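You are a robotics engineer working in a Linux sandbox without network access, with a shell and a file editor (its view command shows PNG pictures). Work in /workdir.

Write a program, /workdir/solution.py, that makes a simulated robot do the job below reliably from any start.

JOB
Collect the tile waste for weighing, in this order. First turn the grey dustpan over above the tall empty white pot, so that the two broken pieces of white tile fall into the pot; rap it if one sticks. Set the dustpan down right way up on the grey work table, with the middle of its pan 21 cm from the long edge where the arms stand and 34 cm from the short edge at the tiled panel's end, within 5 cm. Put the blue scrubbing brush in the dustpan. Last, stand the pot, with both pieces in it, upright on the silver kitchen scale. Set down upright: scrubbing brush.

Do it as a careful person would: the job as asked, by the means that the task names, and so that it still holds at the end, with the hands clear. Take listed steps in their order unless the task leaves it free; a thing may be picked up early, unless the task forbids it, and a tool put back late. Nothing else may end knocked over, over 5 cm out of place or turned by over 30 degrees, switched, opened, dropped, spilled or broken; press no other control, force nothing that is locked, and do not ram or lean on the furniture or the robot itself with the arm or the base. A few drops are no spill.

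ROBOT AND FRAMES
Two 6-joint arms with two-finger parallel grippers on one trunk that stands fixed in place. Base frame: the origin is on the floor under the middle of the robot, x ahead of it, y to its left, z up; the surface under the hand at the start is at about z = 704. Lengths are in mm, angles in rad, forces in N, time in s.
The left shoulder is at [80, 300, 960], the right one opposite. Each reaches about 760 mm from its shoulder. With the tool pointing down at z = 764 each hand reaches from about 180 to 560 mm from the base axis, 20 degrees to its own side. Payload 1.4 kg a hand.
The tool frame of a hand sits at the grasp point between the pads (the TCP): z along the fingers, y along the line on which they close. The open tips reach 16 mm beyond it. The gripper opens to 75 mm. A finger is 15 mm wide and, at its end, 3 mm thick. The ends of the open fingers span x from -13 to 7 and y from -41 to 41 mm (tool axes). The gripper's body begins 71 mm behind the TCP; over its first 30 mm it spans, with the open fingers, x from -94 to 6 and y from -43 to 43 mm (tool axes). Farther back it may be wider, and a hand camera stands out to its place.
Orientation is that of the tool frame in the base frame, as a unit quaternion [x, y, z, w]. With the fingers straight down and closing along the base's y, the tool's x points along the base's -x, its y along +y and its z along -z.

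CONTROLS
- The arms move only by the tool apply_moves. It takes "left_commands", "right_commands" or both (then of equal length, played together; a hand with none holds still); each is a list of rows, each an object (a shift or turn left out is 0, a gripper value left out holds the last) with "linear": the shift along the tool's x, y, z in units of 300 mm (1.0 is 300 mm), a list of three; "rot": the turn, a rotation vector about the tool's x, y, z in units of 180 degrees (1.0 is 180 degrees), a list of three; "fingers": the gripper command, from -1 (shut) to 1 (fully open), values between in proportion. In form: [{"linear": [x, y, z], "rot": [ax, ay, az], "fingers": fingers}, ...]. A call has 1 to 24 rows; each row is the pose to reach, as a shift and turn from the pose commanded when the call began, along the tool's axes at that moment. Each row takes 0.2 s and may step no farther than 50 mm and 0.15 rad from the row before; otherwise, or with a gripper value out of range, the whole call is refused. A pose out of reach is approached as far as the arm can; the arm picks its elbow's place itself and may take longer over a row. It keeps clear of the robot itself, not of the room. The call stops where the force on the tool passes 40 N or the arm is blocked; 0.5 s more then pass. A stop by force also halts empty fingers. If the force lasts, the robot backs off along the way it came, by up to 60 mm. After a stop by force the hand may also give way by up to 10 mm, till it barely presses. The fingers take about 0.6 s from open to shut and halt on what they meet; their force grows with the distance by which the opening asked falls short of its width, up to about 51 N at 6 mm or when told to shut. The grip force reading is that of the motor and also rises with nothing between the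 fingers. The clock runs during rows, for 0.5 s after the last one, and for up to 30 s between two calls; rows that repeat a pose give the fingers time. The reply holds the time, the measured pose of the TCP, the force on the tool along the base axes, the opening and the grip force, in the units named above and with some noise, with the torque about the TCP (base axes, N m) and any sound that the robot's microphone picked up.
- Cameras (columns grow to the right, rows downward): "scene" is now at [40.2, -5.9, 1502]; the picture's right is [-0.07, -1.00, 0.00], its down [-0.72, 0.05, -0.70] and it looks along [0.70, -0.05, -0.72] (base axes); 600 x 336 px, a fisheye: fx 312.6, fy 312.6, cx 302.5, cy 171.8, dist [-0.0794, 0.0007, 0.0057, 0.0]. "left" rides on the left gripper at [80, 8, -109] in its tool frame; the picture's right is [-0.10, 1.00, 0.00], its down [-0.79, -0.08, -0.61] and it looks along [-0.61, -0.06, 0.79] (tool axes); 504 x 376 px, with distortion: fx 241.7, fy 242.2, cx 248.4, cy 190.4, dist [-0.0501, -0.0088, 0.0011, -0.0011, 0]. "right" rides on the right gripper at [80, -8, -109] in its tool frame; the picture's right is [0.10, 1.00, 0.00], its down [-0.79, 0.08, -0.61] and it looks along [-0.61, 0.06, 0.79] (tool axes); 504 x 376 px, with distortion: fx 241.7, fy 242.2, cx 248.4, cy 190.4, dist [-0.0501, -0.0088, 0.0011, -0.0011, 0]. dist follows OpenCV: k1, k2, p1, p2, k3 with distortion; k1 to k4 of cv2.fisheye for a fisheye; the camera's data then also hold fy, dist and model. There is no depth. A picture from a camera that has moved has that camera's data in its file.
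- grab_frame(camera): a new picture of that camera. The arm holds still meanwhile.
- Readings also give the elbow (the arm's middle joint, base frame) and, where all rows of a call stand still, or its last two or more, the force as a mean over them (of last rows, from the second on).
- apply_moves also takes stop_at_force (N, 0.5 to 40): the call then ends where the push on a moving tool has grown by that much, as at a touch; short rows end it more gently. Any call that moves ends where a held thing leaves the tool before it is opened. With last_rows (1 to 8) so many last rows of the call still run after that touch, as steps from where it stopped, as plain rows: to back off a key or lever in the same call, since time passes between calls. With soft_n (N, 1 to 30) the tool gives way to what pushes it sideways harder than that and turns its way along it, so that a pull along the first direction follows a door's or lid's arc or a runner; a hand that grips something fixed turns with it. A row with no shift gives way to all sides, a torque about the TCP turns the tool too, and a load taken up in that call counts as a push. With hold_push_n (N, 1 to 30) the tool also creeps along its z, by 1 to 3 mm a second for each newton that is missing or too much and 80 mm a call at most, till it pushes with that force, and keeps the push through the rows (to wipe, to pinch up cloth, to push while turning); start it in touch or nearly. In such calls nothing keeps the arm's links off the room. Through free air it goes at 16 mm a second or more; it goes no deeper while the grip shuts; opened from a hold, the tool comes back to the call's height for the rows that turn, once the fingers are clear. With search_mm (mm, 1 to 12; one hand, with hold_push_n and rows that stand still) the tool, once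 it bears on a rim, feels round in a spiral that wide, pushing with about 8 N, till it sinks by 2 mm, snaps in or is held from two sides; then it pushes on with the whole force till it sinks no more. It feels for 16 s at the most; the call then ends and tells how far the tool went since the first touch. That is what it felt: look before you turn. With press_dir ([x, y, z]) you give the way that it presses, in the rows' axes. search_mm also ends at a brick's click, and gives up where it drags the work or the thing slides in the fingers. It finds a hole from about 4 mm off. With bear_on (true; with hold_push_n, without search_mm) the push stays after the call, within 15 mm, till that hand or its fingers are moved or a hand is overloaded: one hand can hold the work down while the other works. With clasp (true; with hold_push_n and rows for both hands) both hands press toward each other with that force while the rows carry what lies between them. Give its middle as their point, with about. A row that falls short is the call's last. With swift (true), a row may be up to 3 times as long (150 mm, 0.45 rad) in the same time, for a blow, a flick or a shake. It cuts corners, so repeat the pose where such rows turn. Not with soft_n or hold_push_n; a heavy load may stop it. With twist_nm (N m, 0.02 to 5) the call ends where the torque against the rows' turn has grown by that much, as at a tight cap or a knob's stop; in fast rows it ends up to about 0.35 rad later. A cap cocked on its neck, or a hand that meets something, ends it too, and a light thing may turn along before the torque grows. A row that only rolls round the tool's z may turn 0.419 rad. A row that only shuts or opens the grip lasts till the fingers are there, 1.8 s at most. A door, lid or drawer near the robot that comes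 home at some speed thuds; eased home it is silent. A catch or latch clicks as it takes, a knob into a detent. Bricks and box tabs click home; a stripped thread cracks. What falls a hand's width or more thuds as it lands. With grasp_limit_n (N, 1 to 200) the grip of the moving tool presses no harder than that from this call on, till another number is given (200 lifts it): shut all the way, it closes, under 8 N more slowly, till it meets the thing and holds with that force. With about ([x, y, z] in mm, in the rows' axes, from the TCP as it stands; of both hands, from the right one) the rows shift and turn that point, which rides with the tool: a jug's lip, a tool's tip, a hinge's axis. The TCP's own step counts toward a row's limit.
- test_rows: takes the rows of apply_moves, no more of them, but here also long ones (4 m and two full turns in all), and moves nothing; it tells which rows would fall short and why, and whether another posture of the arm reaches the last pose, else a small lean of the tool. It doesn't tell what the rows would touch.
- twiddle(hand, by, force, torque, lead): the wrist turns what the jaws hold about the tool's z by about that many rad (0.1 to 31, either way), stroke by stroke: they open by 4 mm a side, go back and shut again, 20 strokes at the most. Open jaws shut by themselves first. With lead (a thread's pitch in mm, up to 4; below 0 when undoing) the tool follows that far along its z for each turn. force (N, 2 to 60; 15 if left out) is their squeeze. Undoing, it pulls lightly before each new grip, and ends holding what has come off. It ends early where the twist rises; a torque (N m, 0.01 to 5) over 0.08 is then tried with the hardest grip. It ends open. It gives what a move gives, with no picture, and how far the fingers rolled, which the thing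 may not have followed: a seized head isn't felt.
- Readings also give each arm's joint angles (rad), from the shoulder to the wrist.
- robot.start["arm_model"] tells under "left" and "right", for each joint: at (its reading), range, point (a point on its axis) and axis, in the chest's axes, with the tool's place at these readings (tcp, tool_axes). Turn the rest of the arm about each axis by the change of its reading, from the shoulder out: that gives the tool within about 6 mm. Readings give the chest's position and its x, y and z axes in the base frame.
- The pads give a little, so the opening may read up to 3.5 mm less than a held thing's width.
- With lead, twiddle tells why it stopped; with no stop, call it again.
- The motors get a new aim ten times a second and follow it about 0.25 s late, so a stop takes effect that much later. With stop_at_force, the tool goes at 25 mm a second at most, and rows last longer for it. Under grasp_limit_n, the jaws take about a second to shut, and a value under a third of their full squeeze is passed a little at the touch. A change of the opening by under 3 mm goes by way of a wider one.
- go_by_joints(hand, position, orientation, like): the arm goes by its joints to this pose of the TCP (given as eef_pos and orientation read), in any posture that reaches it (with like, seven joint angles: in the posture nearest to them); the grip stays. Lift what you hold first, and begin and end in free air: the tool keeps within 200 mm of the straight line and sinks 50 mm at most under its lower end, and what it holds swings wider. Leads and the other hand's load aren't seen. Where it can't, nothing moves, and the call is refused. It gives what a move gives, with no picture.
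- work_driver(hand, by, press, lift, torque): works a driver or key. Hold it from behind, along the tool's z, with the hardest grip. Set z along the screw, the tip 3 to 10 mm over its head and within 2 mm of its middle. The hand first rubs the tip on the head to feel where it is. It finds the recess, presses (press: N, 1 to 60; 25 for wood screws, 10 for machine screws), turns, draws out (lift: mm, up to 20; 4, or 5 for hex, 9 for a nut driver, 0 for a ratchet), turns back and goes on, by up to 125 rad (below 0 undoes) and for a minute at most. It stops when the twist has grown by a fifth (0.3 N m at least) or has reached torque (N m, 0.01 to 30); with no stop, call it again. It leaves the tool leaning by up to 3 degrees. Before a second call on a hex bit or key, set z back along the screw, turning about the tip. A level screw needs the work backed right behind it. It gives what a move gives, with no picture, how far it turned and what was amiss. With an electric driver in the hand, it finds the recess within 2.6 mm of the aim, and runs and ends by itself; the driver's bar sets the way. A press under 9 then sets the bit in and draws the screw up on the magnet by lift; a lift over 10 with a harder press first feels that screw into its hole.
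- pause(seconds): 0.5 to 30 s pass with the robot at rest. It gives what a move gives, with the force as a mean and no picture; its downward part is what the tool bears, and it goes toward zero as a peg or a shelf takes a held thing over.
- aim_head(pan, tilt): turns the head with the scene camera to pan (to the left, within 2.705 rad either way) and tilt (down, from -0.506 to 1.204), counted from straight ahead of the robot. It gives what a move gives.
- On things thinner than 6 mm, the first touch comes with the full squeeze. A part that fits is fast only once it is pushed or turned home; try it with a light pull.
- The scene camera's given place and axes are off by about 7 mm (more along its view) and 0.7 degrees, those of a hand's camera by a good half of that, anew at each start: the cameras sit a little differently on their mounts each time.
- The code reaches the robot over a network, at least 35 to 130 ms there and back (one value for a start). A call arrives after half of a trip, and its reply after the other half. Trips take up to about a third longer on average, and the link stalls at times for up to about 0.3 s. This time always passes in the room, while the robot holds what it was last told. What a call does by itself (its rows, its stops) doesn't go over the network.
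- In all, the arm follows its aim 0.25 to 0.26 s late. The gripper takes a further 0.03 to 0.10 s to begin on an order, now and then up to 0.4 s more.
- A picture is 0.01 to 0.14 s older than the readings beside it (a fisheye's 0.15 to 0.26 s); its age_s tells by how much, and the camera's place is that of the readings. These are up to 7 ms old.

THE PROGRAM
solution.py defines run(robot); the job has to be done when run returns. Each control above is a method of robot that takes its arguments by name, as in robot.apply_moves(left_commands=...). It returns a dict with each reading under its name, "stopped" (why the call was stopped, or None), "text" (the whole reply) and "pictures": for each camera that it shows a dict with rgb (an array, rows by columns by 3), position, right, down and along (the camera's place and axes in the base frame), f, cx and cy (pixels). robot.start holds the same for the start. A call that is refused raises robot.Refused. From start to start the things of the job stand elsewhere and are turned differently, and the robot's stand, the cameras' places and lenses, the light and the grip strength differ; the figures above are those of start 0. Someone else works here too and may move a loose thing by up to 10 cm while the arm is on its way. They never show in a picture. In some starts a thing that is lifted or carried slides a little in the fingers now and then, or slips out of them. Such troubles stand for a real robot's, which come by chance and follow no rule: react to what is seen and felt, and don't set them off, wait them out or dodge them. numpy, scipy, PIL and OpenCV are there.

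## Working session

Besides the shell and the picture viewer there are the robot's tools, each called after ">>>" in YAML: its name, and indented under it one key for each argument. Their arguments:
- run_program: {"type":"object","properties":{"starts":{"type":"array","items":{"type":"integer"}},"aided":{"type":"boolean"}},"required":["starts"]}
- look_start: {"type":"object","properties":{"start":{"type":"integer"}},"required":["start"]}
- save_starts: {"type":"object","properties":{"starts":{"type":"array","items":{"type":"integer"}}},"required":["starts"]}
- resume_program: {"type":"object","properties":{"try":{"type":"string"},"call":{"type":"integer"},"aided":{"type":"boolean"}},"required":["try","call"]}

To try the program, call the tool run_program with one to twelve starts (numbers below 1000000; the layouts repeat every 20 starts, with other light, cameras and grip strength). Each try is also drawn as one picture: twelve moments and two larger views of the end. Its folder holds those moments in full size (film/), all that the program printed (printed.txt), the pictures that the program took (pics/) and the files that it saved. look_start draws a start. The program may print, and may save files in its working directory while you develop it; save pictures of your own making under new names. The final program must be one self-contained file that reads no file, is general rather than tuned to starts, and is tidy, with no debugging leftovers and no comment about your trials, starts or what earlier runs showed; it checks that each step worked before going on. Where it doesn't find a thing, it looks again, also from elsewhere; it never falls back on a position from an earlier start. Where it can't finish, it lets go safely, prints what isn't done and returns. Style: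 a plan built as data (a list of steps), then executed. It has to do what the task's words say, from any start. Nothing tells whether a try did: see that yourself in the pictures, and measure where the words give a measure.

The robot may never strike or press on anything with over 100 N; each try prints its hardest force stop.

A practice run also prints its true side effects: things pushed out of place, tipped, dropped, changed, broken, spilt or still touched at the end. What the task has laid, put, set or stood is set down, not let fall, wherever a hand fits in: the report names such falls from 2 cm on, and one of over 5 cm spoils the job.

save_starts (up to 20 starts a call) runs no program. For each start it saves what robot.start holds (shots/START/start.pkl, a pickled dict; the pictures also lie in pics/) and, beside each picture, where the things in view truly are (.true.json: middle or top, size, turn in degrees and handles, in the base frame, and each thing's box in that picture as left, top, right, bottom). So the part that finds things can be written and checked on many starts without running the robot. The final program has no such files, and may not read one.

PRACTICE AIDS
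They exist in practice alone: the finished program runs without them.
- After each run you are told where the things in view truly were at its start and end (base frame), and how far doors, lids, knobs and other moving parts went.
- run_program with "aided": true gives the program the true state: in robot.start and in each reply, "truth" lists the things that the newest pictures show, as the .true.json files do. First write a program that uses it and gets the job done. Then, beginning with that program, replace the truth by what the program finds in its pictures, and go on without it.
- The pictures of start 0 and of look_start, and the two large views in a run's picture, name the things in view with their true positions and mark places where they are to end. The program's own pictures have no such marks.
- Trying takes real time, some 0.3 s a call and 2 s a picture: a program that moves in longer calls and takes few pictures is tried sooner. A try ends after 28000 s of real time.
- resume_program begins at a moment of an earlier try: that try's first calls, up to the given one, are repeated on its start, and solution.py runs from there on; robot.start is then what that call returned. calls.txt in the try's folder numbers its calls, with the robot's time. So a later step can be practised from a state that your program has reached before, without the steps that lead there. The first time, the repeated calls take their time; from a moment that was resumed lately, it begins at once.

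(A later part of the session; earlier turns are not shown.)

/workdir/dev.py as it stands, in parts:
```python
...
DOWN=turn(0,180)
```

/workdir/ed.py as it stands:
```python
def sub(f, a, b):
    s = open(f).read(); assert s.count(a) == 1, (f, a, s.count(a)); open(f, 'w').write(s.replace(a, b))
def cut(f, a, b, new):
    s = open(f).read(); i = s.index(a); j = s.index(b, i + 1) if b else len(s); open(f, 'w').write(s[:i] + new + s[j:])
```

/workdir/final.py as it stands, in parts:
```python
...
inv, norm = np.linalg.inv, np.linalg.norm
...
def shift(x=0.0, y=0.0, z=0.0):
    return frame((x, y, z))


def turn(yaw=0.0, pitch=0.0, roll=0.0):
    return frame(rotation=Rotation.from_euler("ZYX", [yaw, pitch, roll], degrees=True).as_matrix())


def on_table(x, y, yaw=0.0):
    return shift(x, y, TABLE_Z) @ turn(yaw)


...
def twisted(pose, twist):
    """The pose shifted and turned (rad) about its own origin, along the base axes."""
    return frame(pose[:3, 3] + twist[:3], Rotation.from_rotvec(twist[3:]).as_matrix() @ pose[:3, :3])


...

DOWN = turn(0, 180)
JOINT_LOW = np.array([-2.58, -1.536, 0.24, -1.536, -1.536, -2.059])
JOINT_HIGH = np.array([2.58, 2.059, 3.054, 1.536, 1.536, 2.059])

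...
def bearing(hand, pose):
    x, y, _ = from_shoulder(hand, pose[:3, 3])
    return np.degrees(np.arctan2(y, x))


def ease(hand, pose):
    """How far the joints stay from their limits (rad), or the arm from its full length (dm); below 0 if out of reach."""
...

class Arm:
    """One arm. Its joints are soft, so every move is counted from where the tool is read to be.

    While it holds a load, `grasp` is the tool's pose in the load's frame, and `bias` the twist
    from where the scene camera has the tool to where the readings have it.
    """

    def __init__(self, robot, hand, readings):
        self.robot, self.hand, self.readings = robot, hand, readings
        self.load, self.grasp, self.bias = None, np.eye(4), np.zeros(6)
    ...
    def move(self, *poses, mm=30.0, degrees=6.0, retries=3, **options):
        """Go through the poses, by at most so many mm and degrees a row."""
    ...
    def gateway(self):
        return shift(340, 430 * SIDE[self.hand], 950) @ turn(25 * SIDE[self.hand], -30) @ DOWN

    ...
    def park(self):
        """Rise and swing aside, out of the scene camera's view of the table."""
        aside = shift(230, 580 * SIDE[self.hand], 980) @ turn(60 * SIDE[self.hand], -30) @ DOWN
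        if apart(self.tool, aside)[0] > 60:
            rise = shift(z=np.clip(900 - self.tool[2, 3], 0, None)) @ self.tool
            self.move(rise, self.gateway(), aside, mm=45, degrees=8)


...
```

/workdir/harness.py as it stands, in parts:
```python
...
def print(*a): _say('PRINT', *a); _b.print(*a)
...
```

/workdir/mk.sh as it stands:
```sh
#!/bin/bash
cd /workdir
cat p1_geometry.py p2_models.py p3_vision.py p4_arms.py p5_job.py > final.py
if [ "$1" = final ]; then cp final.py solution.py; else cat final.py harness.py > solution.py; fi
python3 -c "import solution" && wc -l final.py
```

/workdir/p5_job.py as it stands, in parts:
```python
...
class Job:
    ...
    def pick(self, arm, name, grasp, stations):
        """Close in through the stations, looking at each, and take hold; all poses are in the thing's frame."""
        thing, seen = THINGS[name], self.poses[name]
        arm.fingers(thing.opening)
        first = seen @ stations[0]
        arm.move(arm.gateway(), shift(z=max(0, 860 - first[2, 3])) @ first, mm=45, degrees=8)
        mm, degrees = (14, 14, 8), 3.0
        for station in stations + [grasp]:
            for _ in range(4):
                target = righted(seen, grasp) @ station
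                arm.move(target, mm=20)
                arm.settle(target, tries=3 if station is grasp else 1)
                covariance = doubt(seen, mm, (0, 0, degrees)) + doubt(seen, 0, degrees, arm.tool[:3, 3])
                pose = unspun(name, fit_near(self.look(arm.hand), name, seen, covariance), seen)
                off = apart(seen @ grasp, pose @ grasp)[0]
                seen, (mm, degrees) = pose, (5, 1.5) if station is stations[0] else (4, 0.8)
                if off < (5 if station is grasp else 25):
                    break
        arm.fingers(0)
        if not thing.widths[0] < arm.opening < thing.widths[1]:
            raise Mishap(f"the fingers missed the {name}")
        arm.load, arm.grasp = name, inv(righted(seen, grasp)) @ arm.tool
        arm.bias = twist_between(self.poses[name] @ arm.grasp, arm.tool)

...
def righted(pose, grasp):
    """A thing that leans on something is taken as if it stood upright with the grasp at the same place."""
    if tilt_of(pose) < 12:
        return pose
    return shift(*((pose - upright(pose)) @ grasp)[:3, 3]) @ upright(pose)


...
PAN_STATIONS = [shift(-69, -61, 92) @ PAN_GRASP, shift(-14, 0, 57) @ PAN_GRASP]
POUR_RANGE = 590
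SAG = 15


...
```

```bash
cd /workdir; cut -c1-230 runs/037_start189/full.txt | grep -n "" | sed -n '1,200p' | grep -E " r |PRINT|fit pot|find pot" | head -90
```

```text
1:   4.2 r review/survey/park/move 11 [230.7 -578.9 978.5] [-59.3 -30.3 -0.1] w 75.1 F [-2 5 -4] lag [0 0 0 0 0 0] ease 0.79 0.79 
9:    find pot (array([524.1, -181.7, 705.2]), 0) [0.62, 0.32, 0.28, 0.25]
12:  20.6 r bring_pot_near/lift_pot/pick/fingers 2 [230.9 -579.1 979.4] [-59.6 -30.2 0.1] w 48.0 F [-1 3 -2] lag [-0 0 -1 -0 0 0] ease 0.78 0.79 
13:  23.6 r bring_pot_near/lift_pot/pick/move 12 [530.6 -221.6 938.7] [3.7 -20.8 5 ] w 48.0 F [-10 -2 -3] lag [-1 5 -7 0 1 1] ease 0.51 0.51 
14:  24.4 r bring_pot_near/lift_pot/pick/move 1 [531.1 -218.9 933.6] [4.2 -19.2 5.5] w 48.0 F [-9 -2 -3] lag [-2 5 -6 -0 0 1] ease 0.46 0.48 
16:    fit pot q 0.81 sh 0.67 [529.3 -196.8 712.2] [1.2 -3.8 -1.6] moved [5.2 -15.1 7 ] 4.3
17:  26.2 r bring_pot_near/lift_pot/pick/move 4 [524.5 -249.6 874.7] [5.4 -22.5 3.8] w 48.0 F [6 0 -1] lag [-1 1 2 -0 -1 1] ease 0.85 0.87 
18:  27.0 r lift_pot/pick/settle/move 1 [525.3 -254 882.3] [5.6 -23.6 3.3] w 48.0 F [2 1 0] lag [-2 1 3 -0 -1 1] ease 0.86 0.88 
20:    fit pot q 0.09 sh 0.80 [525.1 -191.4 721.4] [0.6 -4.3 -0.5] moved [-4.2 5.4 9.3] 1.3
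21:    fit pot q 0.22 sh 0.78 [514.5 -223.3 694.4] [-1.4 -1.3 -21.9] moved [-14.7 -26.5 -17.8] 20.6
22:PRINT Trouble: the pot is not where it was.
23:  31.0 r let_go/park/move 12 [227 -581.1 980.9] [-59.9 -30.8 0.6] w 48.0 F [-2 6 -4] lag [3 -1 -1 0 -0 0] ease 0.79 0.80 
27:    find pot (array([599.7, -134.2, 705.9]), 0) [0.6, 0.29, 0.29, 0.22, 0.08]
30:  40.7 r bring_pot_near/lift_pot/pick/fingers 2 [227.2 -581.2 981.7] [-60.1 -30.8 0.8] w 48.0 F [-0 2 -2] lag [3 -1 -2 -0 -0 0] ease 0.79 0.80 
31:  44.1 r bring_pot_near/lift_pot/pick/move 14 [586.8 -203.7 948.1] [2.8 -22.3 4.8] w 48.0 F [-7 -2 0] lag [23 35 -15 0 2 5] ease 0.01 -0.30 right hand out of reach, approached as far as the arm can: row 14 (row 14: the arm can't t
32:  44.8 r bring_pot_near/lift_pot/pick/move 3 [591.4 -201.8 949.1] [3.2 -23.4 5.1] w 48.0 F [-5 -1 0] lag [25 45 -21 -0 4 6] ease 0.01 -0.40 right hand out of reach, approached as far as the arm can: row 1 (row 1: the arm can't tak
33:  45.6 r lift_pot/pick/settle/move 3 [595.4 -199.2 946.1] [3.2 -24.1 5.2] w 48.0 F [-6 -1 -2] lag [26 53 -23 -0 6 7] ease 0.01 -0.49 right hand out of reach, approached as far as the arm can: row 1 (row 1: the arm can't take that 
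35:    fit pot q 0.13 sh 0.85 [614.9 -133.7 700.8] [-0.4 -1.2 -0.4] moved [15.2 0.4 -5.1] 1.3
36:    fit pot q 0.20 sh 0.72 [585.3 -172.5 693 ] [-0.2 8.2 -16.4] moved [-14.4 -38.3 -12.9] 18.3
37:PRINT Trouble: the pot is not where it was.
38:  47.2 r let_go/park/move 14 [580.3 -202.4 910.7] [3.4 -17.7 4.3] w 48.0 F [2 0 -1] lag [0 0 0 0 0 0] ease 0.03 0.03 stopped in row 2 (right hand): the force on the tool passed its limit at 40 N (the readings are from after the st
39:PRINT Trouble: the right arm was stopped: stopped in row 2 (right hand): the force on the tool passed its limit at 40 N (the readings are from after the stop); the commanded pose is now the measured one.
40:  50.5 r let_go/park/move 14 [233.5 -584.9 984.3] [-59.8 -31.9 1.2] w 48.0 F [2 -2 2] lag [-4 5 -4 1 2 -1] ease 0.80 0.78 
44:    find pot (array([598.1, -134 , 707.9]), 0) [0.62, 0.61, 0.31, 0.28, 0.23]
47:  60.4 r bring_pot_near/lift_pot/pick/fingers 2 [233 -583.8 982.4] [-59.9 -31.5 1.2] w 48.0 F [1 -1 1] lag [-3 4 -2 1 2 -1] ease 0.80 0.78 
48:  63.8 r bring_pot_near/lift_pot/pick/move 14 [586.2 -198 949.1] [2.3 -22.4 5.8] w 48.0 F [-9 -2 -1] lag [22 28 -20 0 4 4] ease 0.01 -0.33 right hand out of reach, approached as far as the arm can: row 14 (row 14: the arm can't ta
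49:  64.6 r bring_pot_near/lift_pot/pick/move 2 [588.2 -197.3 944.3] [2.8 -22.3 5.9] w 48.0 F [-5 -1 -0] lag [30 42 -21 -0 5 6] ease 0.01 -0.47 right hand out of reach, approached as far as the arm can: row 1 (row 1: the arm can't ta
50:  65.4 r lift_pot/pick/settle/move 3 [593 -195.6 930.1] [2.8 -22 5.9] w 48.0 F [-2 -1 -2] lag [30 50 -10 -0 6 8] ease 0.01 -0.57 right hand out of reach, approached as far as the arm can: row 1 (row 1: the arm can't take that pose
52:    fit pot q 0.72 sh 0.88 [641.1 -137.1 753.6] [-3.6 -9.7 -0.1] moved [43 -3.1 45.7] 10.3
53:  66.6 r bring_pot_near/lift_pot/pick/move 4 [578.5 -193.7 907.3] [3.8 -16.9 5.1] w 48.0 F [-16 -4 -10] lag [50 55 25 1 -1 8] ease 0.01 -0.60 right hand out of reach, approached as far as the arm can: row 1 (row 1: the arm can't t
54:  67.6 r lift_pot/pick/settle/move 6 [578 -189.5 926.7] [4.6 -18.8 4.9] w 48.0 F [0 0 -4] lag [60 59 30 1 -4 8] ease 0.01 -0.64 right hand out of reach, approached as far as the arm can: row 2 (row 2: the arm can't take that pose 
56:    fit pot q 0.20 sh 0.77 [638.8 -149.7 751.7] [-0.4 -9.6 -2.6] moved [-2.4 -12.5 -2 ] 2.0
57:    fit pot q 0.35 sh 0.75 [630.6 -156.6 757.1] [-4.1 9.4 -8.6] moved [-10.6 -19.5 3.5] 21.1
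58:PRINT Trouble: the pot is not where it was.
59:  72.0 r let_go/park/move 14 [237.7 -579.3 974.2] [-62 -32.1 5.2] w 48.0 F [-2 6 -4] lag [110 12 10 0 1 8] ease 0.85 0.80 
63:    find pot (array([596.8, -133.6, 709.4]), 0) [0.62, 0.6, 0.3, 0.28, 0.23]
66:  81.7 r bring_pot_near/lift_pot/pick/fingers 2 [237.8 -579.8 974.6] [-62.1 -32.1 5.1] w 48.0 F [-1 2 -1] lag [110 12 10 0 1 8] ease 0.85 0.80 
67:  85.0 r bring_pot_near/lift_pot/pick/move 14 [587.4 -197.3 948.7] [3.1 -22.9 5.1] w 48.0 F [-8 -2 -2] lag [69 86 -6 -0 4 12] ease 0.02 -0.95 right hand out of reach, approached as far as the arm can: row 14 (row 14: the arm can't
68:  86.2 r bring_pot_near/lift_pot/pick/move 2 [592.8 -195.9 947 ] [3.5 -23.8 5.2] w 48.0 F [-8 -2 -2] lag [70 100 -10 -0 7 14] ease 0.01 -1.10 right hand out of reach, approached as far as the arm can: row 1 (row 1: the arm can't t
69:  87.2 r lift_pot/pick/settle/move 3 [590.5 -195.8 934.7] [3.6 -22.2 4.9] w 48.0 F [-5 -1 -2] lag [74 110 -1 -0 6 15] ease 0.02 -1.19 right hand out of reach, approached as far as the arm can: row 1 (row 1: the arm can't take that
71:    fit pot q 0.74 sh 0.90 [633.9 -139 743.4] [-0.7 -8.2 -0.8] moved [37 -5.4 34 ] 8.3
72:  88.7 r bring_pot_near/lift_pot/pick/move 3 [576.1 -194.6 902.5] [4.4 -16.5 4.2] w 48.0 F [10 2 1] lag [0 0 0 0 0 0] ease 0.03 0.03 stopped in row 2 (right hand): the force on the tool passed its limit at 40 N (the readings are f
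73:PRINT Trouble: the right arm was stopped: stopped in row 2 (right hand): the force on the tool passed its limit at 40 N (the readings are from after the stop); the commanded pose is now the measured one.
74:  92.0 r let_go/park/move 14 [232.9 -583.2 986 ] [-60.1 -31.7 1.3] w 48.0 F [-0 3 -1] lag [-3 3 -6 1 2 -1] ease 0.79 0.78 
78:    find pot (array([595.8, -133.4, 710.6]), 0) [0.61, 0.61, 0.29, 0.28, 0.23]
81: 101.8 r bring_pot_near/lift_pot/pick/fingers 2 [233 -584.2 987.1] [-60.3 -31.9 1.4] w 48.0 F [0 -1 2] lag [-3 4 -7 1 2 -0] ease 0.79 0.78 
82: 105.2 r bring_pot_near/lift_pot/pick/move 14 [582.8 -193 948.6] [3.2 -21.8 5.8] w 48.0 F [-4 -0 0] lag [21 26 -21 0 4 4] ease 0.01 -0.29 right hand out of reach, approached as far as the arm can: row 14 (row 14: the arm can't tak
83: 106.0 r bring_pot_near/lift_pot/pick/move 2 [575.7 -193.3 931.4] [3.4 -18.2 5.4] w 48.0 F [0 0 -1] lag [39 39 -9 1 1 6] ease 0.00 -0.44 right hand out of reach, approached as far as the arm can: row 1 (row 1: the arm can't take t
84: 106.7 r lift_pot/pick/settle/move 3 [574.9 -193.5 921.3] [3.9 -17.2 5.2] w 48.0 F [2 -1 -3] lag [49 48 4 1 -0 7] ease 0.01 -0.53 right hand out of reach, approached as far as the arm can: row 1 (row 1: the arm can't take that pos
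86:    fit pot q 0.78 sh 0.91 [597.5 -146.4 707.5] [-0.9 -1.8 -2.1] moved [1.7 -13.1 -3.1] 2.9
87: 108.5 r bring_pot_near/lift_pot/pick/move 3 [610.8 -193.7 905.7] [8.1 -25.8 3.8] w 48.0 F [-13 -2 -3] lag [41 44 -23 -0 4 7] ease 0.08 -0.48 
88: 109.5 r lift_pot/pick/settle/move 2 [599.3 -200.9 874.8] [8.9 -20.6 2.8] w 48.0 F [5 1 1] lag [43 42 -18 -0 3 6] ease 0.08 -0.49 
90:    fit pot q 0.60 sh 0.84 [604.3 -148.9 714.3] [0.1 -4.2 -1.9] moved [6.9 -2.5 6.8] 2.4
91: 111.5 r bring_pot_near/lift_pot/pick/move 4 [607.2 -209.3 802.2] [8.6 -23.1 2.2] w 48.0 F [13 3 -1] lag [41 45 -10 0 2 6] ease 0.29 -0.27 
92: 112.3 r lift_pot/pick/settle/move 1 [605.5 -207.7 805.7] [8.6 -23.2 2.4] w 48.0 F [-1 -0 -1] lag [43 46 -5 1 2 6] ease 0.31 -0.26 
93: 113.1 r lift_pot/pick/settle/move 1 [607.5 -208.2 811.9] [8.6 -23.9 2.5] w 48.0 F [10 2 -1] lag [43 47 -6 1 2 6] ease 0.31 -0.26 
95:    fit pot q 0.61 sh 0.59 [596 -148.6 712.1] [0 -4.5 -2.2] moved [-8.3 0.3 -2.2] 0.5
96: 114.3 r bring_pot_near/lift_pot/pick/move 1 [598.7 -207.8 810 ] [8.6 -23.8 2.5] w 48.0 F [11 2 -1] lag [42 48 -7 1 1 6] ease 0.39 -0.16 
98:    fit pot q 0.62 sh 0.62 [594.9 -146.3 712.7] [-0.2 -4.7 -2.2] moved [-1.1 2.3 0.6] 0.4
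99: 115.9 r bring_pot_near/lift_pot/pick/fingers 2 [598.2 -207.9 809 ] [8.3 -23.9 2.7] w 3.2 F [8 1 0] lag [43 48 -6 1 2 6] ease 0.40 -0.16 
100: 117.1 r bring_pot_near/lift_pot/carry/move 3 [596 -208 832.5] [8.4 -23.1 2.5] w 3.2 F [-4 -0 -4] lag [46 48 0 1 1 6] ease 0.34 -0.22 
101: 119.2 r bring_pot_near/carry/move 8 [461.3 -183.3 834.4] [17.3 -23.8 1.7] w 3.2 F [8 2 -2] lag [41 36 -3 1 1 7] ease 1.13 1.00 
103:    fit pot q 0.57 sh 0.79 [452.5 -116.9 741.2] [8.7 -1.3 3.1] moved [2.5 -5.4 5.6] 3.5
104: 120.4 r bring_pot_near/settle/move 2 [456 -168.6 833.4] [19.5 -23.5 -1.4] w 3.2 F [-6 -3 -0] lag [40 35 -9 0 3 6] ease 1.13 0.98 
105: 121.2 r bring_pot_near/settle/move 1 [455.7 -168.1 825.5] [19.2 -21.8 -1.7] w 3.2 F [-4 -2 -0] lag [40 33 -7 1 2 6] ease 1.11 0.95 
106: 122.4 r bring_pot_near/set_down/carry/move 3 [461.6 -166.5 810.2] [18.8 -22.5 -1.5] w 3.2 F [-2 -1 4] lag [34 31 -15 0 3 6] ease 1.17 1.03 
107: 123.1 r bring_pot_near/set_down/move 1 [463.1 -164.5 807.8] [18.5 -23.4 -0.9] w 3.2 F [-1 -1 5] lag [32 29 -22 -0 3 6] ease 1.19 1.06 
108: 124.3 r bring_pot_near/set_down/fingers 2 [459.9 -165.8 799.3] [18.5 -22.5 -1.1] w 47.9 F [0 -1 2] lag [35 30 -13 0 3 6] ease 1.20 1.06 
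109: 125.7 r bring_pot_near/set_down/move 4 [456.3 -167.5 861.2] [18.2 -21.1 -0.9] w 47.9 F [0 -1 -3] lag [43 32 -0 0 1 6] ease 0.96 0.81 
110: 128.9 r review/survey/park/move 13 [230.8 -577 984.4] [-59.9 -30.5 1 ] w 47.9 F [-3 5 -4] lag [90 7 -3 0 2 6] ease 0.77 0.74 
114:    find pot (array([451.9, -105.9, 711.4]), 9) [0.64, 0.63, 0.29, 0.28, 0.22]
137:    fit pot q 0.67 sh 1.00 [451.3 -105.6 712 ] [8.8 0.2 0.1] moved [-0.7 0.3 0.6] 0.2
142:    fit pot q 0.59 sh 0.43 [454.7 -107.6 712.3] [8.9 -0 -0 ] moved [3.4 -2.1 0.3] 0.2
149:    fit pot q 0.59 sh 0.48 [454.8 -107.4 712.6] [8.9 -0 0 ] moved [0.2 0.2 0.3] 0.0
164:    fit pot q 0.61 sh 0.65 [451 -105.9 712.6] [8.6 -0.1 0.1] moved [-3.8 1.5 0 ] 0.4
175:    fit pot q 0.59 sh 0.72 [451.7 -106.1 712.7] [8.6 0 0 ] moved [0.7 -0.2 0.1] 0.0
```

```bash
cd /workdir; cat data.py; python3 - <<'E'
import glob,re,pickle,numpy as np
# where did things stand at pick time and what was the least ease
for r in sorted(glob.glob('runs/0[23]*')):
    try: txt=open(r+'/full.txt').read()
    except: continue
    n=txt.count('out of reach')
    if n:
        ls=[l for l in txt.split('\n') if 'out of reach' in l]
        print(r,n,[ (l.split()[1],l.split()[2]) for l in ls][:6])
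E
```

```text
import pickle,glob
def logs(pats):
    for pat in pats:
        for r in sorted(glob.glob('runs/'+pat)):
            try: L=pickle.load(open(r+'/log.pkl','rb'))
            except Exception: continue
            known={}
            for i,e in enumerate(L):
                known={**known,**e['truth']}; e['known']=known; e['id']=r[5:]+':%d'%i; yield e
runs/020_start5 6 [('l', 'empty_pan/carry/move'), ('l', 'empty_pan/carry/move'), ('l', 'empty_pan/carry/move'), ('l', 'empty_pan/carry/move'), ('l', 'empty_pan/carry/move'), ('l', 'empty_pan/carry/move')]
runs/021_start2 5 [('l', 'empty_pan/tip_pan/carry/move'), ('l', 'empty_pan/tip_pan/carry/move'), ('l', 'empty_pan/tip_pan/carry/move'), ('l', 'empty_pan/tip_pan/carry/move'), ('l', 'empty_pan/carry/move')]
runs/021_start8 6 [('l', 'empty_pan/tip_pan/carry/move'), ('l', 'empty_pan/tip_pan/settle/move'), ('l', 'empty_pan/tip_pan/carry/move'), ('l', 'empty_pan/tip_pan/carry/move'), ('l', 'empty_pan/tip_pan/carry/move'), ('l', 'empty_pan/carry/move')]
runs/022_start28 1 [('l', 'brush_is_in_pan/survey/park/move')]
runs/022_start43 2 [('l', 'empty_pan/tip_pan/carry/move'), ('l', 'empty_pan/carry/move')]
runs/022_start61 1 [('l', 'brush_is_in_pan/survey/park/move')]
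runs/023_start90 4 [('l', 'empty_pan/tip_pan/carry/move'), ('l', 'empty_pan/tip_pan/carry/move'), ('l', 'empty_pan/carry/move'), ('l', 'brush_is_in_pan/survey/park/move')]
runs/026_start112 1 [('l', 'empty_pan/tip_pan/carry/move')]
runs/026_start121 16 [('l', 'place_brush/carry/move'), ('l', 'place_brush/carry/move/move'), ('l', 'carry/move/move/move'), ('l', 'move/move/move/move'), ('l', 'place_brush/carry/move'), ('l', 'place_brush/carry/move/move')]
runs/026_start123 4 [('l', 'empty_pan/tip_pan/carry/move'), ('l', 'place_brush/settle/move'), ('l', 'place_brush/settle/move'), ('l', 'review/survey/park/move')]
runs/027_start123 3 [('l', 'empty_pan/tip_pan/carry/move'), ('l', 'place_brush/carry/move'), ('l', 'place_brush/carry/move')]
runs/028_start123 1 [('l', 'empty_pan/tip_pan/carry/move')]
runs/028_start127 1 [('l', 'empty_pan/tip_pan/carry/move')]
runs/028_start130 1 [('l', 'empty_pan/tip_pan/carry/move')]
runs/030_start141 1 [('l', 'place_pan/set_down/fingers')]
runs/031_start146 25 [('l', 'place_brush/pick/move'), ('l', 'place_brush/pick/settle/move'), ('l', 'let_go/park/move'), ('l', 'place_brush/pick/move'), ('l', 'place_brush/pick/settle/move'), ('l', 'place_brush/pick/move')]
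runs/031_start147 1 [('l', 'empty_pan/tip_pan/carry/move')]
runs/031_start150 12 [('r', 'bring_pot_near/lift_pot/pick/move'), ('r', 'bring_pot_near/lift_pot/pick/move'), ('l', 'empty_pan/tip_pan/carry/move'), ('l', 'place_brush/pick/move'), ('l', 'place_brush/pick/settle/move'), ('l', 'let_go/park/move')]
runs/031_start152 1 [('l', 'empty_pan/tip_pan/carry/move')]
runs/032_start163 1 [('l', 'empty_pan/tip_pan/carry/move')]
runs/032_start167 1 [('l', 'empty_pan/tip_pan/carry/move')]
runs/037_start183 1 [('l', 'empty_pan/tip_pan/carry/move')]
runs/037_start186 1 [('l', 'place_brush/carry/move')]
runs/037_start187 1 [('l', 'empty_pan/tip_pan/carry/move')]
runs/037_start189 16 [('r', 'bring_pot_near/lift_pot/pick/move'), ('r', 'bring_pot_near/lift_pot/pick/move'), ('r', 'lift_pot/pick/settle/move'), ('r', 'bring_pot_near/lift_pot/pick/move'), ('r', 'bring_pot_near/lift_pot/pick/move'), ('r', 'lift_pot/pick/settle/move')]
```

```bash
cd /workdir; cat > x28.py <<'E'
from dev import *
import glob,json
rows=[]
for s in range(20):
    f=glob.glob(f'shots/{s}/pics/*scene*.true.json') or glob.glob(f'shots/{s}/*scene*.true.json')
    t=json.load(open(f[0])); t=t['things'] if isinstance(t,dict) else t
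    d={x['name']+(' top' if 'top' in x else ''):x for x in t}
    g=lambda n:(np.array(d[n].get('centre',d[n].get('top'))[:2]).round().tolist(),d[n].get('yaw')) if n in d else None
    print(s,'pot',g('mixing pot'),'pan',g('dustpan'),'brush',g('scrubbing brush'),'scale',g('kitchen scale pan top'),'strip',g('work table front strip top'))
E
python3 x28.py; grep -h "find pot" runs/0[23]*/full.txt | wc -l
```

```text
0 pot ([442.0, -35.0], -3.0) pan ([442.0, 205.0], 0.0) brush ([342.0, 474.0], -160.0) scale ([398.0, -265.0], -90.0) strip ([380.0, -20.0], -90.0)
1 pot ([516.0, -196.0], -126.0) pan ([542.0, 70.0], 0.0) brush ([520.0, 443.0], 116.0) scale ([498.0, -400.0], -90.0) strip ([480.0, -70.0], -90.0)
2 pot ([438.0, -151.0], 176.0) pan ([442.0, 148.0], 0.0) brush ([320.0, 444.0], -31.0) scale ([398.0, -322.0], -90.0) strip ([380.0, -70.0], -90.0)
3 pot ([500.0, -222.0], 32.0) pan ([542.0, 15.0], 0.0) brush ([478.0, 392.0], -26.0) scale ([498.0, -455.0], -90.0) strip ([480.0, -120.0], -90.0)
4 pot ([442.0, -82.0], 146.0) pan ([476.0, 150.0], 0.0) brush ([354.0, 495.0], 179.0) scale ([432.0, -320.0], -90.0) strip ([380.0, -20.0], -90.0)
5 pot ([429.0, -19.0], -42.0) pan ([442.0, 256.0], 0.0) brush ([503.0, 505.0], 85.0) scale ([398.0, -214.0], -90.0) strip ([380.0, -20.0], -90.0)
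6 pot ([498.0, -72.0], 143.0) pan ([542.0, 197.0], 0.0) brush ([509.0, 456.0], 118.0) scale ([498.0, -273.0], -90.0) strip ([480.0, -70.0], -90.0)
7 pot ([436.0, -132.0], 167.0) pan ([475.0, 100.0], 0.0) brush ([329.0, 386.0], -167.0) scale ([431.0, -370.0], -90.0) strip ([380.0, -70.0], -90.0)
8 pot ([448.0, -222.0], 39.0) pan ([507.0, 50.0], 0.0) brush ([554.0, 377.0], 155.0) scale ([463.0, -420.0], -90.0) strip ([480.0, -120.0], -90.0)
9 pot ([522.0, -185.0], 5.0) pan ([527.0, 100.0], 0.0) brush ([413.0, 446.0], 59.0) scale ([483.0, -370.0], -90.0) strip ([430.0, -70.0], -90.0)
10 pot ([493.0, -184.0], -103.0) pan ([492.0, 84.0], 0.0) brush ([445.0, 402.0], -156.0) scale ([448.0, -386.0], -90.0) strip ([430.0, -120.0], -90.0)
11 pot ([478.0, -55.0], -155.0) pan ([492.0, 197.0], 0.0) brush ([388.0, 485.0], 135.0) scale ([448.0, -273.0], -90.0) strip ([430.0, -20.0], -90.0)
12 pot ([507.0, -147.0], 30.0) pan ([522.0, 100.0], 0.0) brush ([489.0, 437.0], 166.0) scale ([478.0, -370.0], -90.0) strip ([430.0, -70.0], -90.0)
13 pot ([526.0, -195.0], -178.0) pan ([534.0, 100.0], 0.0) brush ([534.0, 446.0], 87.0) scale ([490.0, -370.0], -90.0) strip ([430.0, -70.0], -90.0)
14 pot ([497.0, -44.0], 37.0) pan ([542.0, 235.0], 0.0) brush ([456.0, 507.0], 4.0) scale ([498.0, -235.0], -90.0) strip ([480.0, -20.0], -90.0)
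15 pot ([482.0, -44.0], 179.0) pan ([492.0, 197.0], 0.0) brush ([367.0, 441.0], -143.0) scale ([448.0, -273.0], -90.0) strip ([430.0, -70.0], -90.0)
16 pot ([504.0, -151.0], 180.0) pan ([542.0, 100.0], 0.0) brush ([345.0, 441.0], 109.0) scale ([498.0, -370.0], -90.0) strip ([430.0, -70.0], -90.0)
17 pot ([488.0, -117.0], 79.0) pan ([492.0, 136.0], 0.0) brush ([492.0, 430.0], 168.0) scale ([448.0, -334.0], -90.0) strip ([430.0, -70.0], -90.0)
18 pot ([397.0, -187.0], -161.0) pan ([442.0, 86.0], 0.0) brush ([455.0, 410.0], 18.0) scale ([398.0, -384.0], -90.0) strip ([380.0, -120.0], -90.0)
19 pot ([400.0, -128.0], -98.0) pan ([410.0, 100.0], 0.0) brush ([326.0, 437.0], -144.0) scale ([366.0, -370.0], -90.0) strip ([380.0, -70.0], -90.0)
493
```

```bash
cd /workdir; cat > x29.py <<'E'
import pickle,glob,numpy as np
np.set_printoptions(precision=0,suppress=True)
n=0
for r in sorted(glob.glob('runs/0[23]*')):
    try: L=pickle.load(open(r+'/log.pkl','rb'))
    except: continue
    n+=1
    last={}
    for i,e in enumerate(L):
        for k in('dustpan','mixing pot','scrubbing brush','kitchen scale'):
            if k in e['truth']:
                c=np.array(e['truth'][k]['centre']); y=e['truth'][k].get('yaw')
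                if k in last:
                    c0,y0,w0=last[k]
                    w=(e['r']['left_gripper_width'],e['r']['right_gripper_width'])
                    if np.linalg.norm(c-c0)>15 and abs(c[2]-c0[2])<1.5 and min(w)>35 and min(w0)>35 and 'pick' in e['tag']: print(r[5:],i,k,c0[:2],(c-c0)[:2],round(np.linalg.norm(c-c0)),'yaw',y0,y,e['tag'])
                last[k]=(c,y,(e['r']['left_gripper_width'],e['r']['right_gripper_width']))
print(n)
E
python3 x29.py
```

```text
022_start28 25 scrubbing brush [554. 377.] [-67.  40.] 78 yaw 155.0 155.0 place_brush/pick
022_start61 2 mixing pot [ 516. -196.] [-74.  46.] 87 yaw -126.0 -125.0 bring_pot_near/carry_pot/pick
023_start63 30 scrubbing brush [478. 392.] [ 64. -54.] 84 yaw -26.0 -28.0 place_brush/pick
026_start116 21 scrubbing brush [345. 441.] [  6. -71.] 71 yaw 109.0 108.0 place_brush/pick
026_start117 22 scrubbing brush [492. 430.] [-78.  35.] 85 yaw 168.0 166.0 place_brush/pick
026_start118 2 mixing pot [ 397. -187.] [-51.  25.] 57 yaw -161.0 -160.0 bring_pot_near/lift_pot/pick
026_start119 21 scrubbing brush [329. 434.] [ 53. -10.] 54 yaw -144.0 -144.0 place_brush/pick
026_start119 22 scrubbing brush [382. 424.] [44. -9.] 45 yaw -144.0 -145.0 place_brush/pick
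027_start119 17 scrubbing brush [326. 437.] [58.  1.] 58 yaw -144.0 -146.0 place_brush/pick
028_start130 2 mixing pot [ 493. -184.] [-55.  18.] 58 yaw -103.0 -102.0 bring_pot_near/lift_pot/pick
028_start133 22 scrubbing brush [534. 446.] [-58.  -3.] 58 yaw 87.0 82.0 place_brush/pick
029_start3 7 scrubbing brush [478. 392.] [ 39. -29.] 49 yaw -26.0 -27.0 pick
029_start3 8 scrubbing brush [517. 363.] [ 16. -12.] 20 yaw -27.0 -27.0 pick
031_start143 2 mixing pot [ 500. -222.] [-68. -69.] 97 yaw 32.0 34.0 bring_pot_near/lift_pot/pick
031_start145 15 scrubbing brush [503. 505.] [-59. -29.] 66 yaw 85.0 85.0 place_brush/pick
031_start150 2 mixing pot [ 493. -184.] [62. 72.] 95 yaw -103.0 -103.0 bring_pot_near/lift_pot/pick
032_start167 17 scrubbing brush [329. 386.] [ 58. -23.] 62 yaw -167.0 -168.0 place_brush/pick
037_start185 35 scrubbing brush [416. 291.] [13. -9.] 16 yaw 90.0 93.0 place_brush/pick
037_start188 2 mixing pot [ 448. -222.] [ 69. -16.] 71 yaw 39.0 38.0 bring_pot_near/lift_pot/pick
037_start189 2 mixing pot [ 522. -185.] [75. 47.] 89 yaw 5.0 6.0 bring_pot_near/lift_pot/pick
037_start191 16 scrubbing brush [388. 485.] [ 48. -42.] 64 yaw 135.0 136.0 place_brush/pick
94
```

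```bash
cd /workdir; cat > x30.py <<'E'
from dev import *
np.set_printoptions(precision=2)
for d in (460,490,520,550,580,610):
    pot=on_table(60+d*np.cos(.3),-300+d*np.sin(.3))
    for lean in(-20,-30,-40,-50):
        g=pot@turn(bearing("right", pot) - 8) @ shift(0, -62, 94) @ turn(0, 0, 5) @ turn(0, lean) @ DOWN
        print(d,lean,np.array([ease('right',shift(z=10)@p) for p in(shift(0,25,135)@g,shift(0,25,100)@g,shift(z=75)@g,shift(z=45)@g,g)]))
E
python3 x30.py; grep -n "pot" runs/031_start150/full.txt | cut -c1-200 | head -40
```

```text
460 -20 [0.54 0.68 0.77 0.88 1.02]
460 -30 [0.85 0.98 1.07 1.18 1.22]
460 -40 [1.14 1.19 1.12 1.07 1.01]
460 -50 [1.06 0.98 0.91 0.87 0.83]
490 -20 [0.34 0.49 0.62 0.72 0.83]
490 -30 [0.75 0.91 1.01 1.12 1.26]
490 -40 [1.1  1.23 1.27 1.21 1.16]
490 -50 [1.2  1.12 1.05 1.   0.96]
520 -20 [0.07 0.21 0.34 0.44 0.54]
520 -30 [0.49 0.64 0.77 0.86 0.97]
520 -40 [0.91 1.06 1.19 1.28 1.32]
520 -50 [1.33 1.26 1.19 1.15 1.11]
550 -20 [-0.2  -0.06  0.06  0.15  0.25]
550 -30 [0.22 0.36 0.49 0.58 0.68]
550 -40 [0.64 0.78 0.91 1.   1.09]
550 -50 [1.06 1.19 1.32 1.31 1.27]
580 -20 [-0.47 -0.34 -0.22 -0.14 -0.04]
580 -30 [-0.05  0.08  0.21  0.29  0.38]
580 -40 [0.37 0.5  0.63 0.71 0.79]
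580 -50 [0.79 0.91 1.03 1.1  1.17]
610 -20 [-0.75 -0.62 -0.5  -0.42 -0.33]
610 -30 [-0.33 -0.2  -0.08  0.    0.09]
610 -40 [0.1  0.22 0.34 0.42 0.5 ]
610 -50 [0.51 0.63 0.74 0.81 0.87]
3:  PIC 0 scene review/survey ustpan [492 84 736] t0 | ng pot [493 -184 769] t0 | brush [445 402 746] t0 | tri [600 41 714] t4 | quad [512 49 711] t0
9:    find pot (array([494.7, -179.3, 706.5]), 0) [0.66, 0.29, 0.27, 0.24]
12:  21.6 r bring_pot_near/lift_pot/pick/fingers 2 [229.2 -578.1 977.4] [-59.9 -30.1 0.2] w 47.9 F [-0 4 -2] lag [-0 1 -0 -0 0 0] ease 0.79 0.79 
13:  24.5 r bring_pot_near/lift_pot/pick/move 11 [505.9 -220.7 939.1] [4.9 -20.3 5.2] w 47.9 F [-10 -2 -4] lag [-5 7 -5 -0 0 1] ease 0.59 0.61 
14:  25.3 r bring_pot_near/lift_pot/pick/move 1 [504.4 -215 939.2] [6.1 -20.2 5.1] w 47.9 F [0 -0 2] lag [-6 6 -9 0 1 1] ease 0.59 0.61 
15:  26.0 r lift_pot/pick/settle/move 1 [501.3 -215.4 932.5] [6 -19.4 5.3] w 47.9 F [3 -0 1] lag [-5 5 -6 0 0 1] ease 0.60 0.62 
16:  PIC 1 right bring_pot_near/lift_pot/pick ustpan [492 84 736] t0 | ng pot [493 -184 769] t0 | brush [445 402 746] t0 | tri [600 41 714] t4 | quad [512 49 711] t0
17:    fit pot q 0.77 sh 0.76 [502.1 -180.2 713.6] [-1 -3.4 1.2] moved [7.4 -0.9 7.1] 3.7
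18:  27.7 r bring_pot_near/lift_pot/pick/move 3 [499.1 -242.7 873.7] [5.3 -22.3 6.4] w 47.9 F [8 2 1] lag [-4 3 2 0 -1 0] ease 0.90 0.93 
19:  28.5 r lift_pot/pick/settle/move 1 [499.9 -244 881.4] [5.3 -23.4 6.3] w 47.9 F [6 1 0] lag [-4 2 2 -0 -1 1] ease 0.91 0.93 
20:  PIC 2 right bring_pot_near/lift_pot/pick ustpan [492 84 736] t0 | ng pot [555 -112 769] t0 | brush [445 402 746] t0 | tri [600 41 714] t4 | quad [512 49 711] t0
21:    fit pot q 0.06 sh 0.84 [508.5 -181.1 714.2] [-0.7 -3.7 0.9] moved [6.3 -0.9 0.6] 0.7
22:    fit pot q 0.21 sh 0.84 [481.8 -193.4 697.5] [1.8 15.9 -3.6] moved [-26.6 -12.3 -16.7] 20.3
23:PRINT Trouble: the pot is not where it was.
25:  PIC 3 scene review/survey ustpan [492 84 736] t0 | ng pot [555 -112 769] t0 | brush [445 402 746] t0 | tri [600 41 714] t4 | quad [512 49 711] t0
28:    find pot (array([555.4, -109.1, 703.9]), 1) [0.65, 0.3, 0.28, 0.23, 0.08]
31:  41.1 r bring_pot_near/lift_pot/pick/fingers 2 [230.5 -580.3 980 ] [-59.7 -30.6 1 ] w 47.9 F [-2 2 -2] lag [-3 0 -2 0 0 -0] ease 0.79 0.80 
32:  44.5 r bring_pot_near/lift_pot/pick/move 14 [574.6 -153.2 936.6] [9.5 -21 5.6] w 47.9 F [-7 -4 -1] lag [-6 7 -6 -0 1 1] ease 0.01 0.02 right hand out of reach, approached as far as the arm can: r
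33:  45.3 r bring_pot_near/lift_pot/pick/move 1 [570.9 -142.4 922.4] [11.6 -19.5 5.3] w 47.9 F [-2 -1 -1] lag [-8 5 4 -0 1 1] ease 0.01 0.01 
34:  46.3 r lift_pot/pick/settle/move 1 [573.6 -142.8 944.7] [11.4 -22.3 5.4] w 47.9 F [1 0 -1] lag [-12 3 -7 -1 3 1] ease 0.01 0.00 
35:  PIC 4 right bring_pot_near/lift_pot/pick ustpan [492 84 736] t0 | ng pot [555 -112 769] t0 | brush [445 402 746] t0 | tri [600 41 714] t4 | quad [512 49 711] t0
36:    fit pot q 0.23 sh 0.90 [584.7 -95.3 723.7] [-0.3 -1.7 3 ] moved [29.3 13.8 19.8] 3.5
37:    fit pot q 0.71 sh 0.86 [592.6 -98.8 737 ] [0.2 -6.7 2.1] moved [8 -3.5 13.3] 5.1
38:  48.1 r bring_pot_near/lift_pot/pick/move 2 [571.1 -144.3 948.2] [11.2 -22.4 5.8] w 47.9 F [-4 -0 -3] lag [-2 5 9 0 -1 1] ease 0.02 0.04 
39:  49.0 r lift_pot/pick/settle/move 2 [576.4 -143.1 968.3] [11 -26.7 6.3] w 47.9 F [-1 0 -0] lag [2 6 5 0 -1 0] ease 0.06 0.07 
40:  PIC 5 right bring_pot_near/lift_pot/pick ustpan [492 84 736] t0 | ng pot [555 -112 769] t0 | brush [445 402 746] t0 | tri [600 41 714] t4 | quad [512 49 711] t0
41:    fit pot q 0.22 sh 0.66 [586.5 -107.2 732 ] [0.2 -6.2 0.9] moved [-6.1 -8.4 -5 ] 1.4
42:    fit pot q 0.22 sh 0.63 [587.8 -109.9 732.1] [-8.7 -6.7 3.2] moved [1.2 -2.7 0.1] 8.9
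43:PRINT Trouble: the pot is not where it was.
45:  PIC 6 scene review/survey ustpan [492 84 736] t0 | ng pot [555 -112 769] t0 | brush [445 402 746] t0 | tri [600 41 714] t4 | quad [512 49 711] t0
48:    find pot (array([555 , -108.5, 704.5]), 0) [0.66, 0.65, 0.3, 0.27, 0.26]
51:  62.5 r bring_pot_near/lift_pot/pick/fingers 2 [232.9 -579.2 973.8] [-60.6 -30.6 1.8] w 47.9 F [-2 3 -1] lag [2 2 -1 0 0 0] ease 0.82 0.82 
52:  66.1 r bring_pot_near/lift_pot/pick/move 14 [573.5 -153.7 945 ] [9.8 -21.6 5.4] w 47.9 F [-4 -2 0] lag [-3 13 -12 -0 2 2] ease 0.01 -0.02 right hand out of reach, approached as far as the arm can
53:  66.8 r bring_pot_near/lift_pot/pick/move 1 [572.4 -142.7 924.8] [11.1 -20 5.6] w 47.9 F [-3 -1 -1] lag [-7 11 -3 -0 2 2] ease 0.01 -0.03 
54:  67.6 r lift_pot/pick/settle/move 1 [570 -143.2 919.3] [11.6 -18.8 5.4] w 47.9 F [2 1 -3] lag [-8 11 11 -0 1 1] ease 0.00 -0.04 
55:  PIC 7 right bring_pot_near/lift_pot/pick ustpan [492 84 736] t0 | ng pot [555 -112 769] t0 | brush [445 402 746] t0 | tri [600 41 714] t4 | quad [512 49 711] t0
56:    fit pot q 0.68 sh 0.89 [576.7 -101.4 723.3] [-1.7 -3.9 1.8] moved [21.7 7.1 18.8] 4.6
57:  69.1 r bring_pot_near/lift_pot/pick/move 2 [566.8 -166.7 893.8] [11.3 -21.4 5.9] w 47.9 F [6 2 1] lag [5 11 9 0 -2 1] ease 0.29 0.26 
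58:  69.8 r lift_pot/pick/settle/move 1 [579.2 -165 896.5] [11.1 -25 6.1] w 47.9 F [8 2 1] lag [5 9 4 0 -1 1] ease 0.31 0.28 
59:  PIC 8 right bring_pot_near/lift_pot/pick ustpan [492 84 736] t0 | ng pot [555 -112 769] t0 | brush [445 402 746] t0 | tri [600 41 714] t4 | quad [512 49 711] t0
```

```bash
cd /workdir; cp final.py old/final_037.py; python3 - <<'E'
from ed import *
sub('p4_arms.py','''class Arm:
    """One arm.''','''def reachable(hand, pose):
    """The pose, with the tool leaning outward as far as the arm's length demands."""
    axis = turn(bearing(hand, pose))[:3, 1]
    options = []
    for lean in range(0, 31, 2):
        leaning = twisted(pose, np.r_[0, 0, 0, -np.radians(lean) * axis])
        options.append((min(0.25, ease(hand, shift(z=SAG) @ leaning)) - 0.025 * lean, leaning))
    return max(options, key=lambda option: option[0])[1]


class Arm:
    """One arm.''')
sub('p4_arms.py','''DOWN = turn(0, 180)
''','''DOWN = turn(0, 180)
SAG = 15
''')
sub('p5_job.py','''POUR_RANGE = 590
SAG = 15
''','''POUR_RANGE = 590
''')
sub('p4_arms.py','''self.move(rise, self.gateway(), aside, mm=45, degrees=8)''','''self.move(reachable(self.hand, rise), self.gateway(), aside, mm=45, degrees=8)''')
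sub('p5_job.py','''        arm.move(arm.gateway(), shift(z=max(0, 860 - first[2, 3])) @ first, mm=45, degrees=8)''','''        arm.move(arm.gateway(), reachable(arm.hand, shift(z=max(0, 860 - first[2, 3])) @ first), mm=45, degrees=8)''')
sub('p5_job.py','''target = righted(seen, grasp) @ station''','''target = reachable(arm.hand, righted(seen, grasp) @ station)''')
E
./mk.sh; grep -h "out of reach" runs/03[27]*/full.txt runs/028*/full.txt | grep tip_pan | cut -c1-420
```

```text
1035 final.py
 112.4 l empty_pan/tip_pan/carry/move 5 [358.7 -242.7 1133.7] [-100 38.6 84.4] w 2.9 F [0 0 -0] lag [-12 -9 0 3 -2 -0] ease 0.02 -0.09 left hand out of reach, approached as far as the arm can: row 4 (row 4: joint 6 at its end (1 is at the shoulder); short by 8.0 mm and 0.035 rad)
  76.2 l empty_pan/tip_pan/carry/move 8 [383.3 -228.7 1135.4] [-95.7 38 85.1] w 2.7 F [-2 5 -3] lag [-11 -7 3 2 -1 -2] ease 0.02 -0.09 left hand out of reach, approached as far as the arm can: row 8 (row 8: joint 6 at its end (1 is at the shoulder); short by 5.0 mm and 0.052 rad)
 118.4 l empty_pan/tip_pan/carry/move 7 [376.2 -230.1 1145.1] [-96.2 37 85.4] w 2.6 F [0 2 -0] lag [-12 -9 -3 2 -1 -1] ease 0.01 -0.05 left hand out of reach, approached as far as the arm can: row 5 (row 5: joint 6 at its end (1 is at the shoulder); short by 4.0 mm and 0.017 rad)
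  76.4 l empty_pan/tip_pan/carry/move 9 [390.7 -231.7 1145.1] [-104.7 42.2 79.7] w 2.5 F [-1 6 -4] lag [-7 -5 5 2 -2 -2] ease 0.02 -0.05 left hand out of reach, approached as far as the arm can: row 9 (row 9: joint 6 at its end (1 is at the shoulder); short by 7.0 mm and 0.035 rad)
 114.6 l empty_pan/tip_pan/carry/move 6 [380.2 -240.2 1132.9] [-99 36.8 84.9] w 2.7 F [-2 10 -3] lag [-11 -10 6 1 -2 -2] ease 0.02 -0.10 left hand out of reach, approached as far as the arm can: row 3 (row 3: joint 6 at its end (1 is at the shoulder); short by 7.0 mm and 0.035 rad)
  73.9 l empty_pan/tip_pan/carry/move 5 [380.5 -222.4 1137.2] [-94.5 38.3 85 ] w 2.9 F [-1 8 -3] lag [-8 -10 3 3 -2 -0] ease 0.03 -0.10 left hand out of reach, approached as far as the arm can: row 5 (row 5: joint 6 at its end (1 is at the shoulder); short by 8.0 mm and 0.035 rad)
 124.6 l empty_pan/tip_pan/carry/move 5 [388 -230.3 1119.7] [-99.9 45.2 80.2] w 2.6 F [-2 6 -2] lag [-5 -1 5 1 -2 0] ease 0.01 -0.06 left hand out of reach, approached as far as the arm can: row 4 (row 4: joint 6 at its end (1 is at the shoulder); short by 3.0 mm and 0.017 rad)
```

```bash
cd /workdir; for s in 180 191; do echo == $s; grep -n -A200 "forced slip" runs/037_start$s/full.txt | grep -E "PRINT|brush" | grep -v "move\|fingers " | cut -c1-220 | sed -E 's/ustpan.*\| brush/brush/; s/\| tri.*//' | head -44; done
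```

```text
== 180
124:PRINT forced slip 17 [-44 138 63]
125- 124.9 l place_brush 2 [410.7 394.6 834.4] [89.9 0.6 -0.4] w 43.8 F [1 2 -1] lag [-0 -3 8 0 -1 -0] ease 0.68 0.68 
126-PRINT Trouble: the brush left the fingers.
128-  PIC 18 scene review/survey brush [408 403 776] t27 
130-    find brush (array([439.5, 427.9, 704.1]), -82) [0.49, 0.43, 0.19, 0.13, 0.12]
136-  PIC 19 left place_brush/pick brush [408 403 776] t27 
140-PRINT Trouble: the brush is not where it was.
142-  PIC 20 scene review/survey brush [408 403 776] t27 
144-    find brush (array([439.7, 427.3, 704.4]), -83) [0.51, 0.49, 0.43, 0.17, 0.15]
150-  PIC 21 left place_brush/pick brush [408 403 776] t27 
154-PRINT Trouble: the brush is not where it was.
156-  PIC 22 scene review/survey brush [408 403 776] t27 
158-    find brush (array([439.6, 427.3, 704.3]), -82) [0.5, 0.49, 0.44, 0.17, 0.13]
164-  PIC 23 left place_brush/pick brush [408 403 776] t27 
168-PRINT Trouble: the brush is not where it was.
170-  PIC 24 scene review/survey brush [408 403 776] t27 
172-    find brush (array([439.8, 427.4, 704.1]), -83) [0.51, 0.51, 0.45, 0.17, 0.14]
178-  PIC 25 left place_brush/pick brush [408 403 776] t27 
182-PRINT Trouble: the brush is not where it was.
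184-  PIC 26 scene review/survey brush [408 403 776] t27 
186-    find brush (array([439.3, 426.2, 704.4]), -81) [0.5, 0.49, 0.42, 0.18, 0.14]
192-  PIC 27 left place_brush/pick brush [408 403 776] t27 
196-PRINT Trouble: the brush is not where it was.
198-  PIC 28 scene review/survey brush [408 403 776] t27 
200-    find brush (array([438.4, 426.2, 705.3]), -81) [0.52, 0.5, 0.41, 0.19, 0.17]
206-  PIC 29 left place_brush/pick brush [408 403 776] t27 
210-PRINT Trouble: the brush is not where it was.
212-  PIC 30 scene review/survey brush [408 403 776] t27 
214-    find brush (array([438.5, 426.8, 705.5]), -80) [0.5, 0.5, 0.44, 0.17, 0.14]
220-  PIC 31 left place_brush/pick brush [408 403 776] t27 
224-PRINT Trouble: the brush is not where it was.
226-PRINT Not done: put the brush in the dustpan; stand the pot on the scale
== 191
137:PRINT forced slip -32 [-44 91 63]
138- 149.5 l place_brush 2 [465.2 331 851.2] [-76.1 3.1 1.2] w 43.4 F [-1 1 -0] lag [-3 -3 -1 1 -0 -0] ease 0.55 0.57 
139-PRINT Trouble: the brush left the fingers.
141-  PIC 21 scene review/survey brush [464 287 772] t20 | quad [493 -57 719] t0
143-    find brush (array([483.5, 286.4, 703.2]), -94) [0.52, 0.5, 0.08, 0.07, 0.03]
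150-  PIC 22 left place_brush/pick brush [464 287 772] t20 | quad [493 -57 719] t0
154-PRINT Trouble: the brush is not where it was.
156-  PIC 23 scene review/survey brush [464 287 772] t20 | quad [493 -57 719] t0
158-    find brush (array([483 , 286.5, 703.4]), -92) [0.5, 0.49, 0.48, 0.07, 0.07]
165-  PIC 24 left place_brush/pick brush [464 287 772] t20 | quad [493 -57 719] t0
169-PRINT Trouble: the brush is not where it was.
171-  PIC 25 scene review/survey brush [464 287 772] t20 | quad [493 -57 719] t0
173-    find brush (array([481.9, 285.7, 704.9]), -93) [0.54, 0.53, 0.52, 0.07, 0.06]
179-  PIC 26 left place_brush/pick brush [464 287 772] t20 | quad [493 -57 719] t0
183-PRINT Trouble: the brush is not where it was.
185-  PIC 27 scene review/survey brush [464 287 772] t20 | quad [493 -57 719] t0
187-    find brush (array([480.8, 284.9, 706.5]), -93) [0.55, 0.51, 0.49, 0.08, 0.06]
193-  PIC 28 left place_brush/pick brush [464 287 772] t20 | quad [493 -57 719] t0
197-PRINT Trouble: the brush is not where it was.
199-  PIC 29 scene review/survey brush [464 287 772] t20 | quad [493 -57 719] t0
201-    find brush (array([481.1, 284.4, 708.1]), -93) [0.54, 0.51, 0.49, 0.07, 0.06]
207-  PIC 30 left place_brush/pick brush [464 287 772] t20 | quad [493 -57 719] t0
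211-PRINT Trouble: the brush is not where it was.
213-  PIC 31 scene review/survey brush [464 287 772] t20 | quad [493 -57 719] t0
215-    find brush (array([480.9, 285.4, 708.3]), -93) [0.53, 0.51, 0.49, 0.07, 0.06]
221-  PIC 32 left place_brush/pick brush [464 287 772] t20 | quad [493 -57 719] t0
225-PRINT Trouble: the brush is not where it was.
227-PRINT Not done: put the brush in the dustpan; stand the pot on the scale
```

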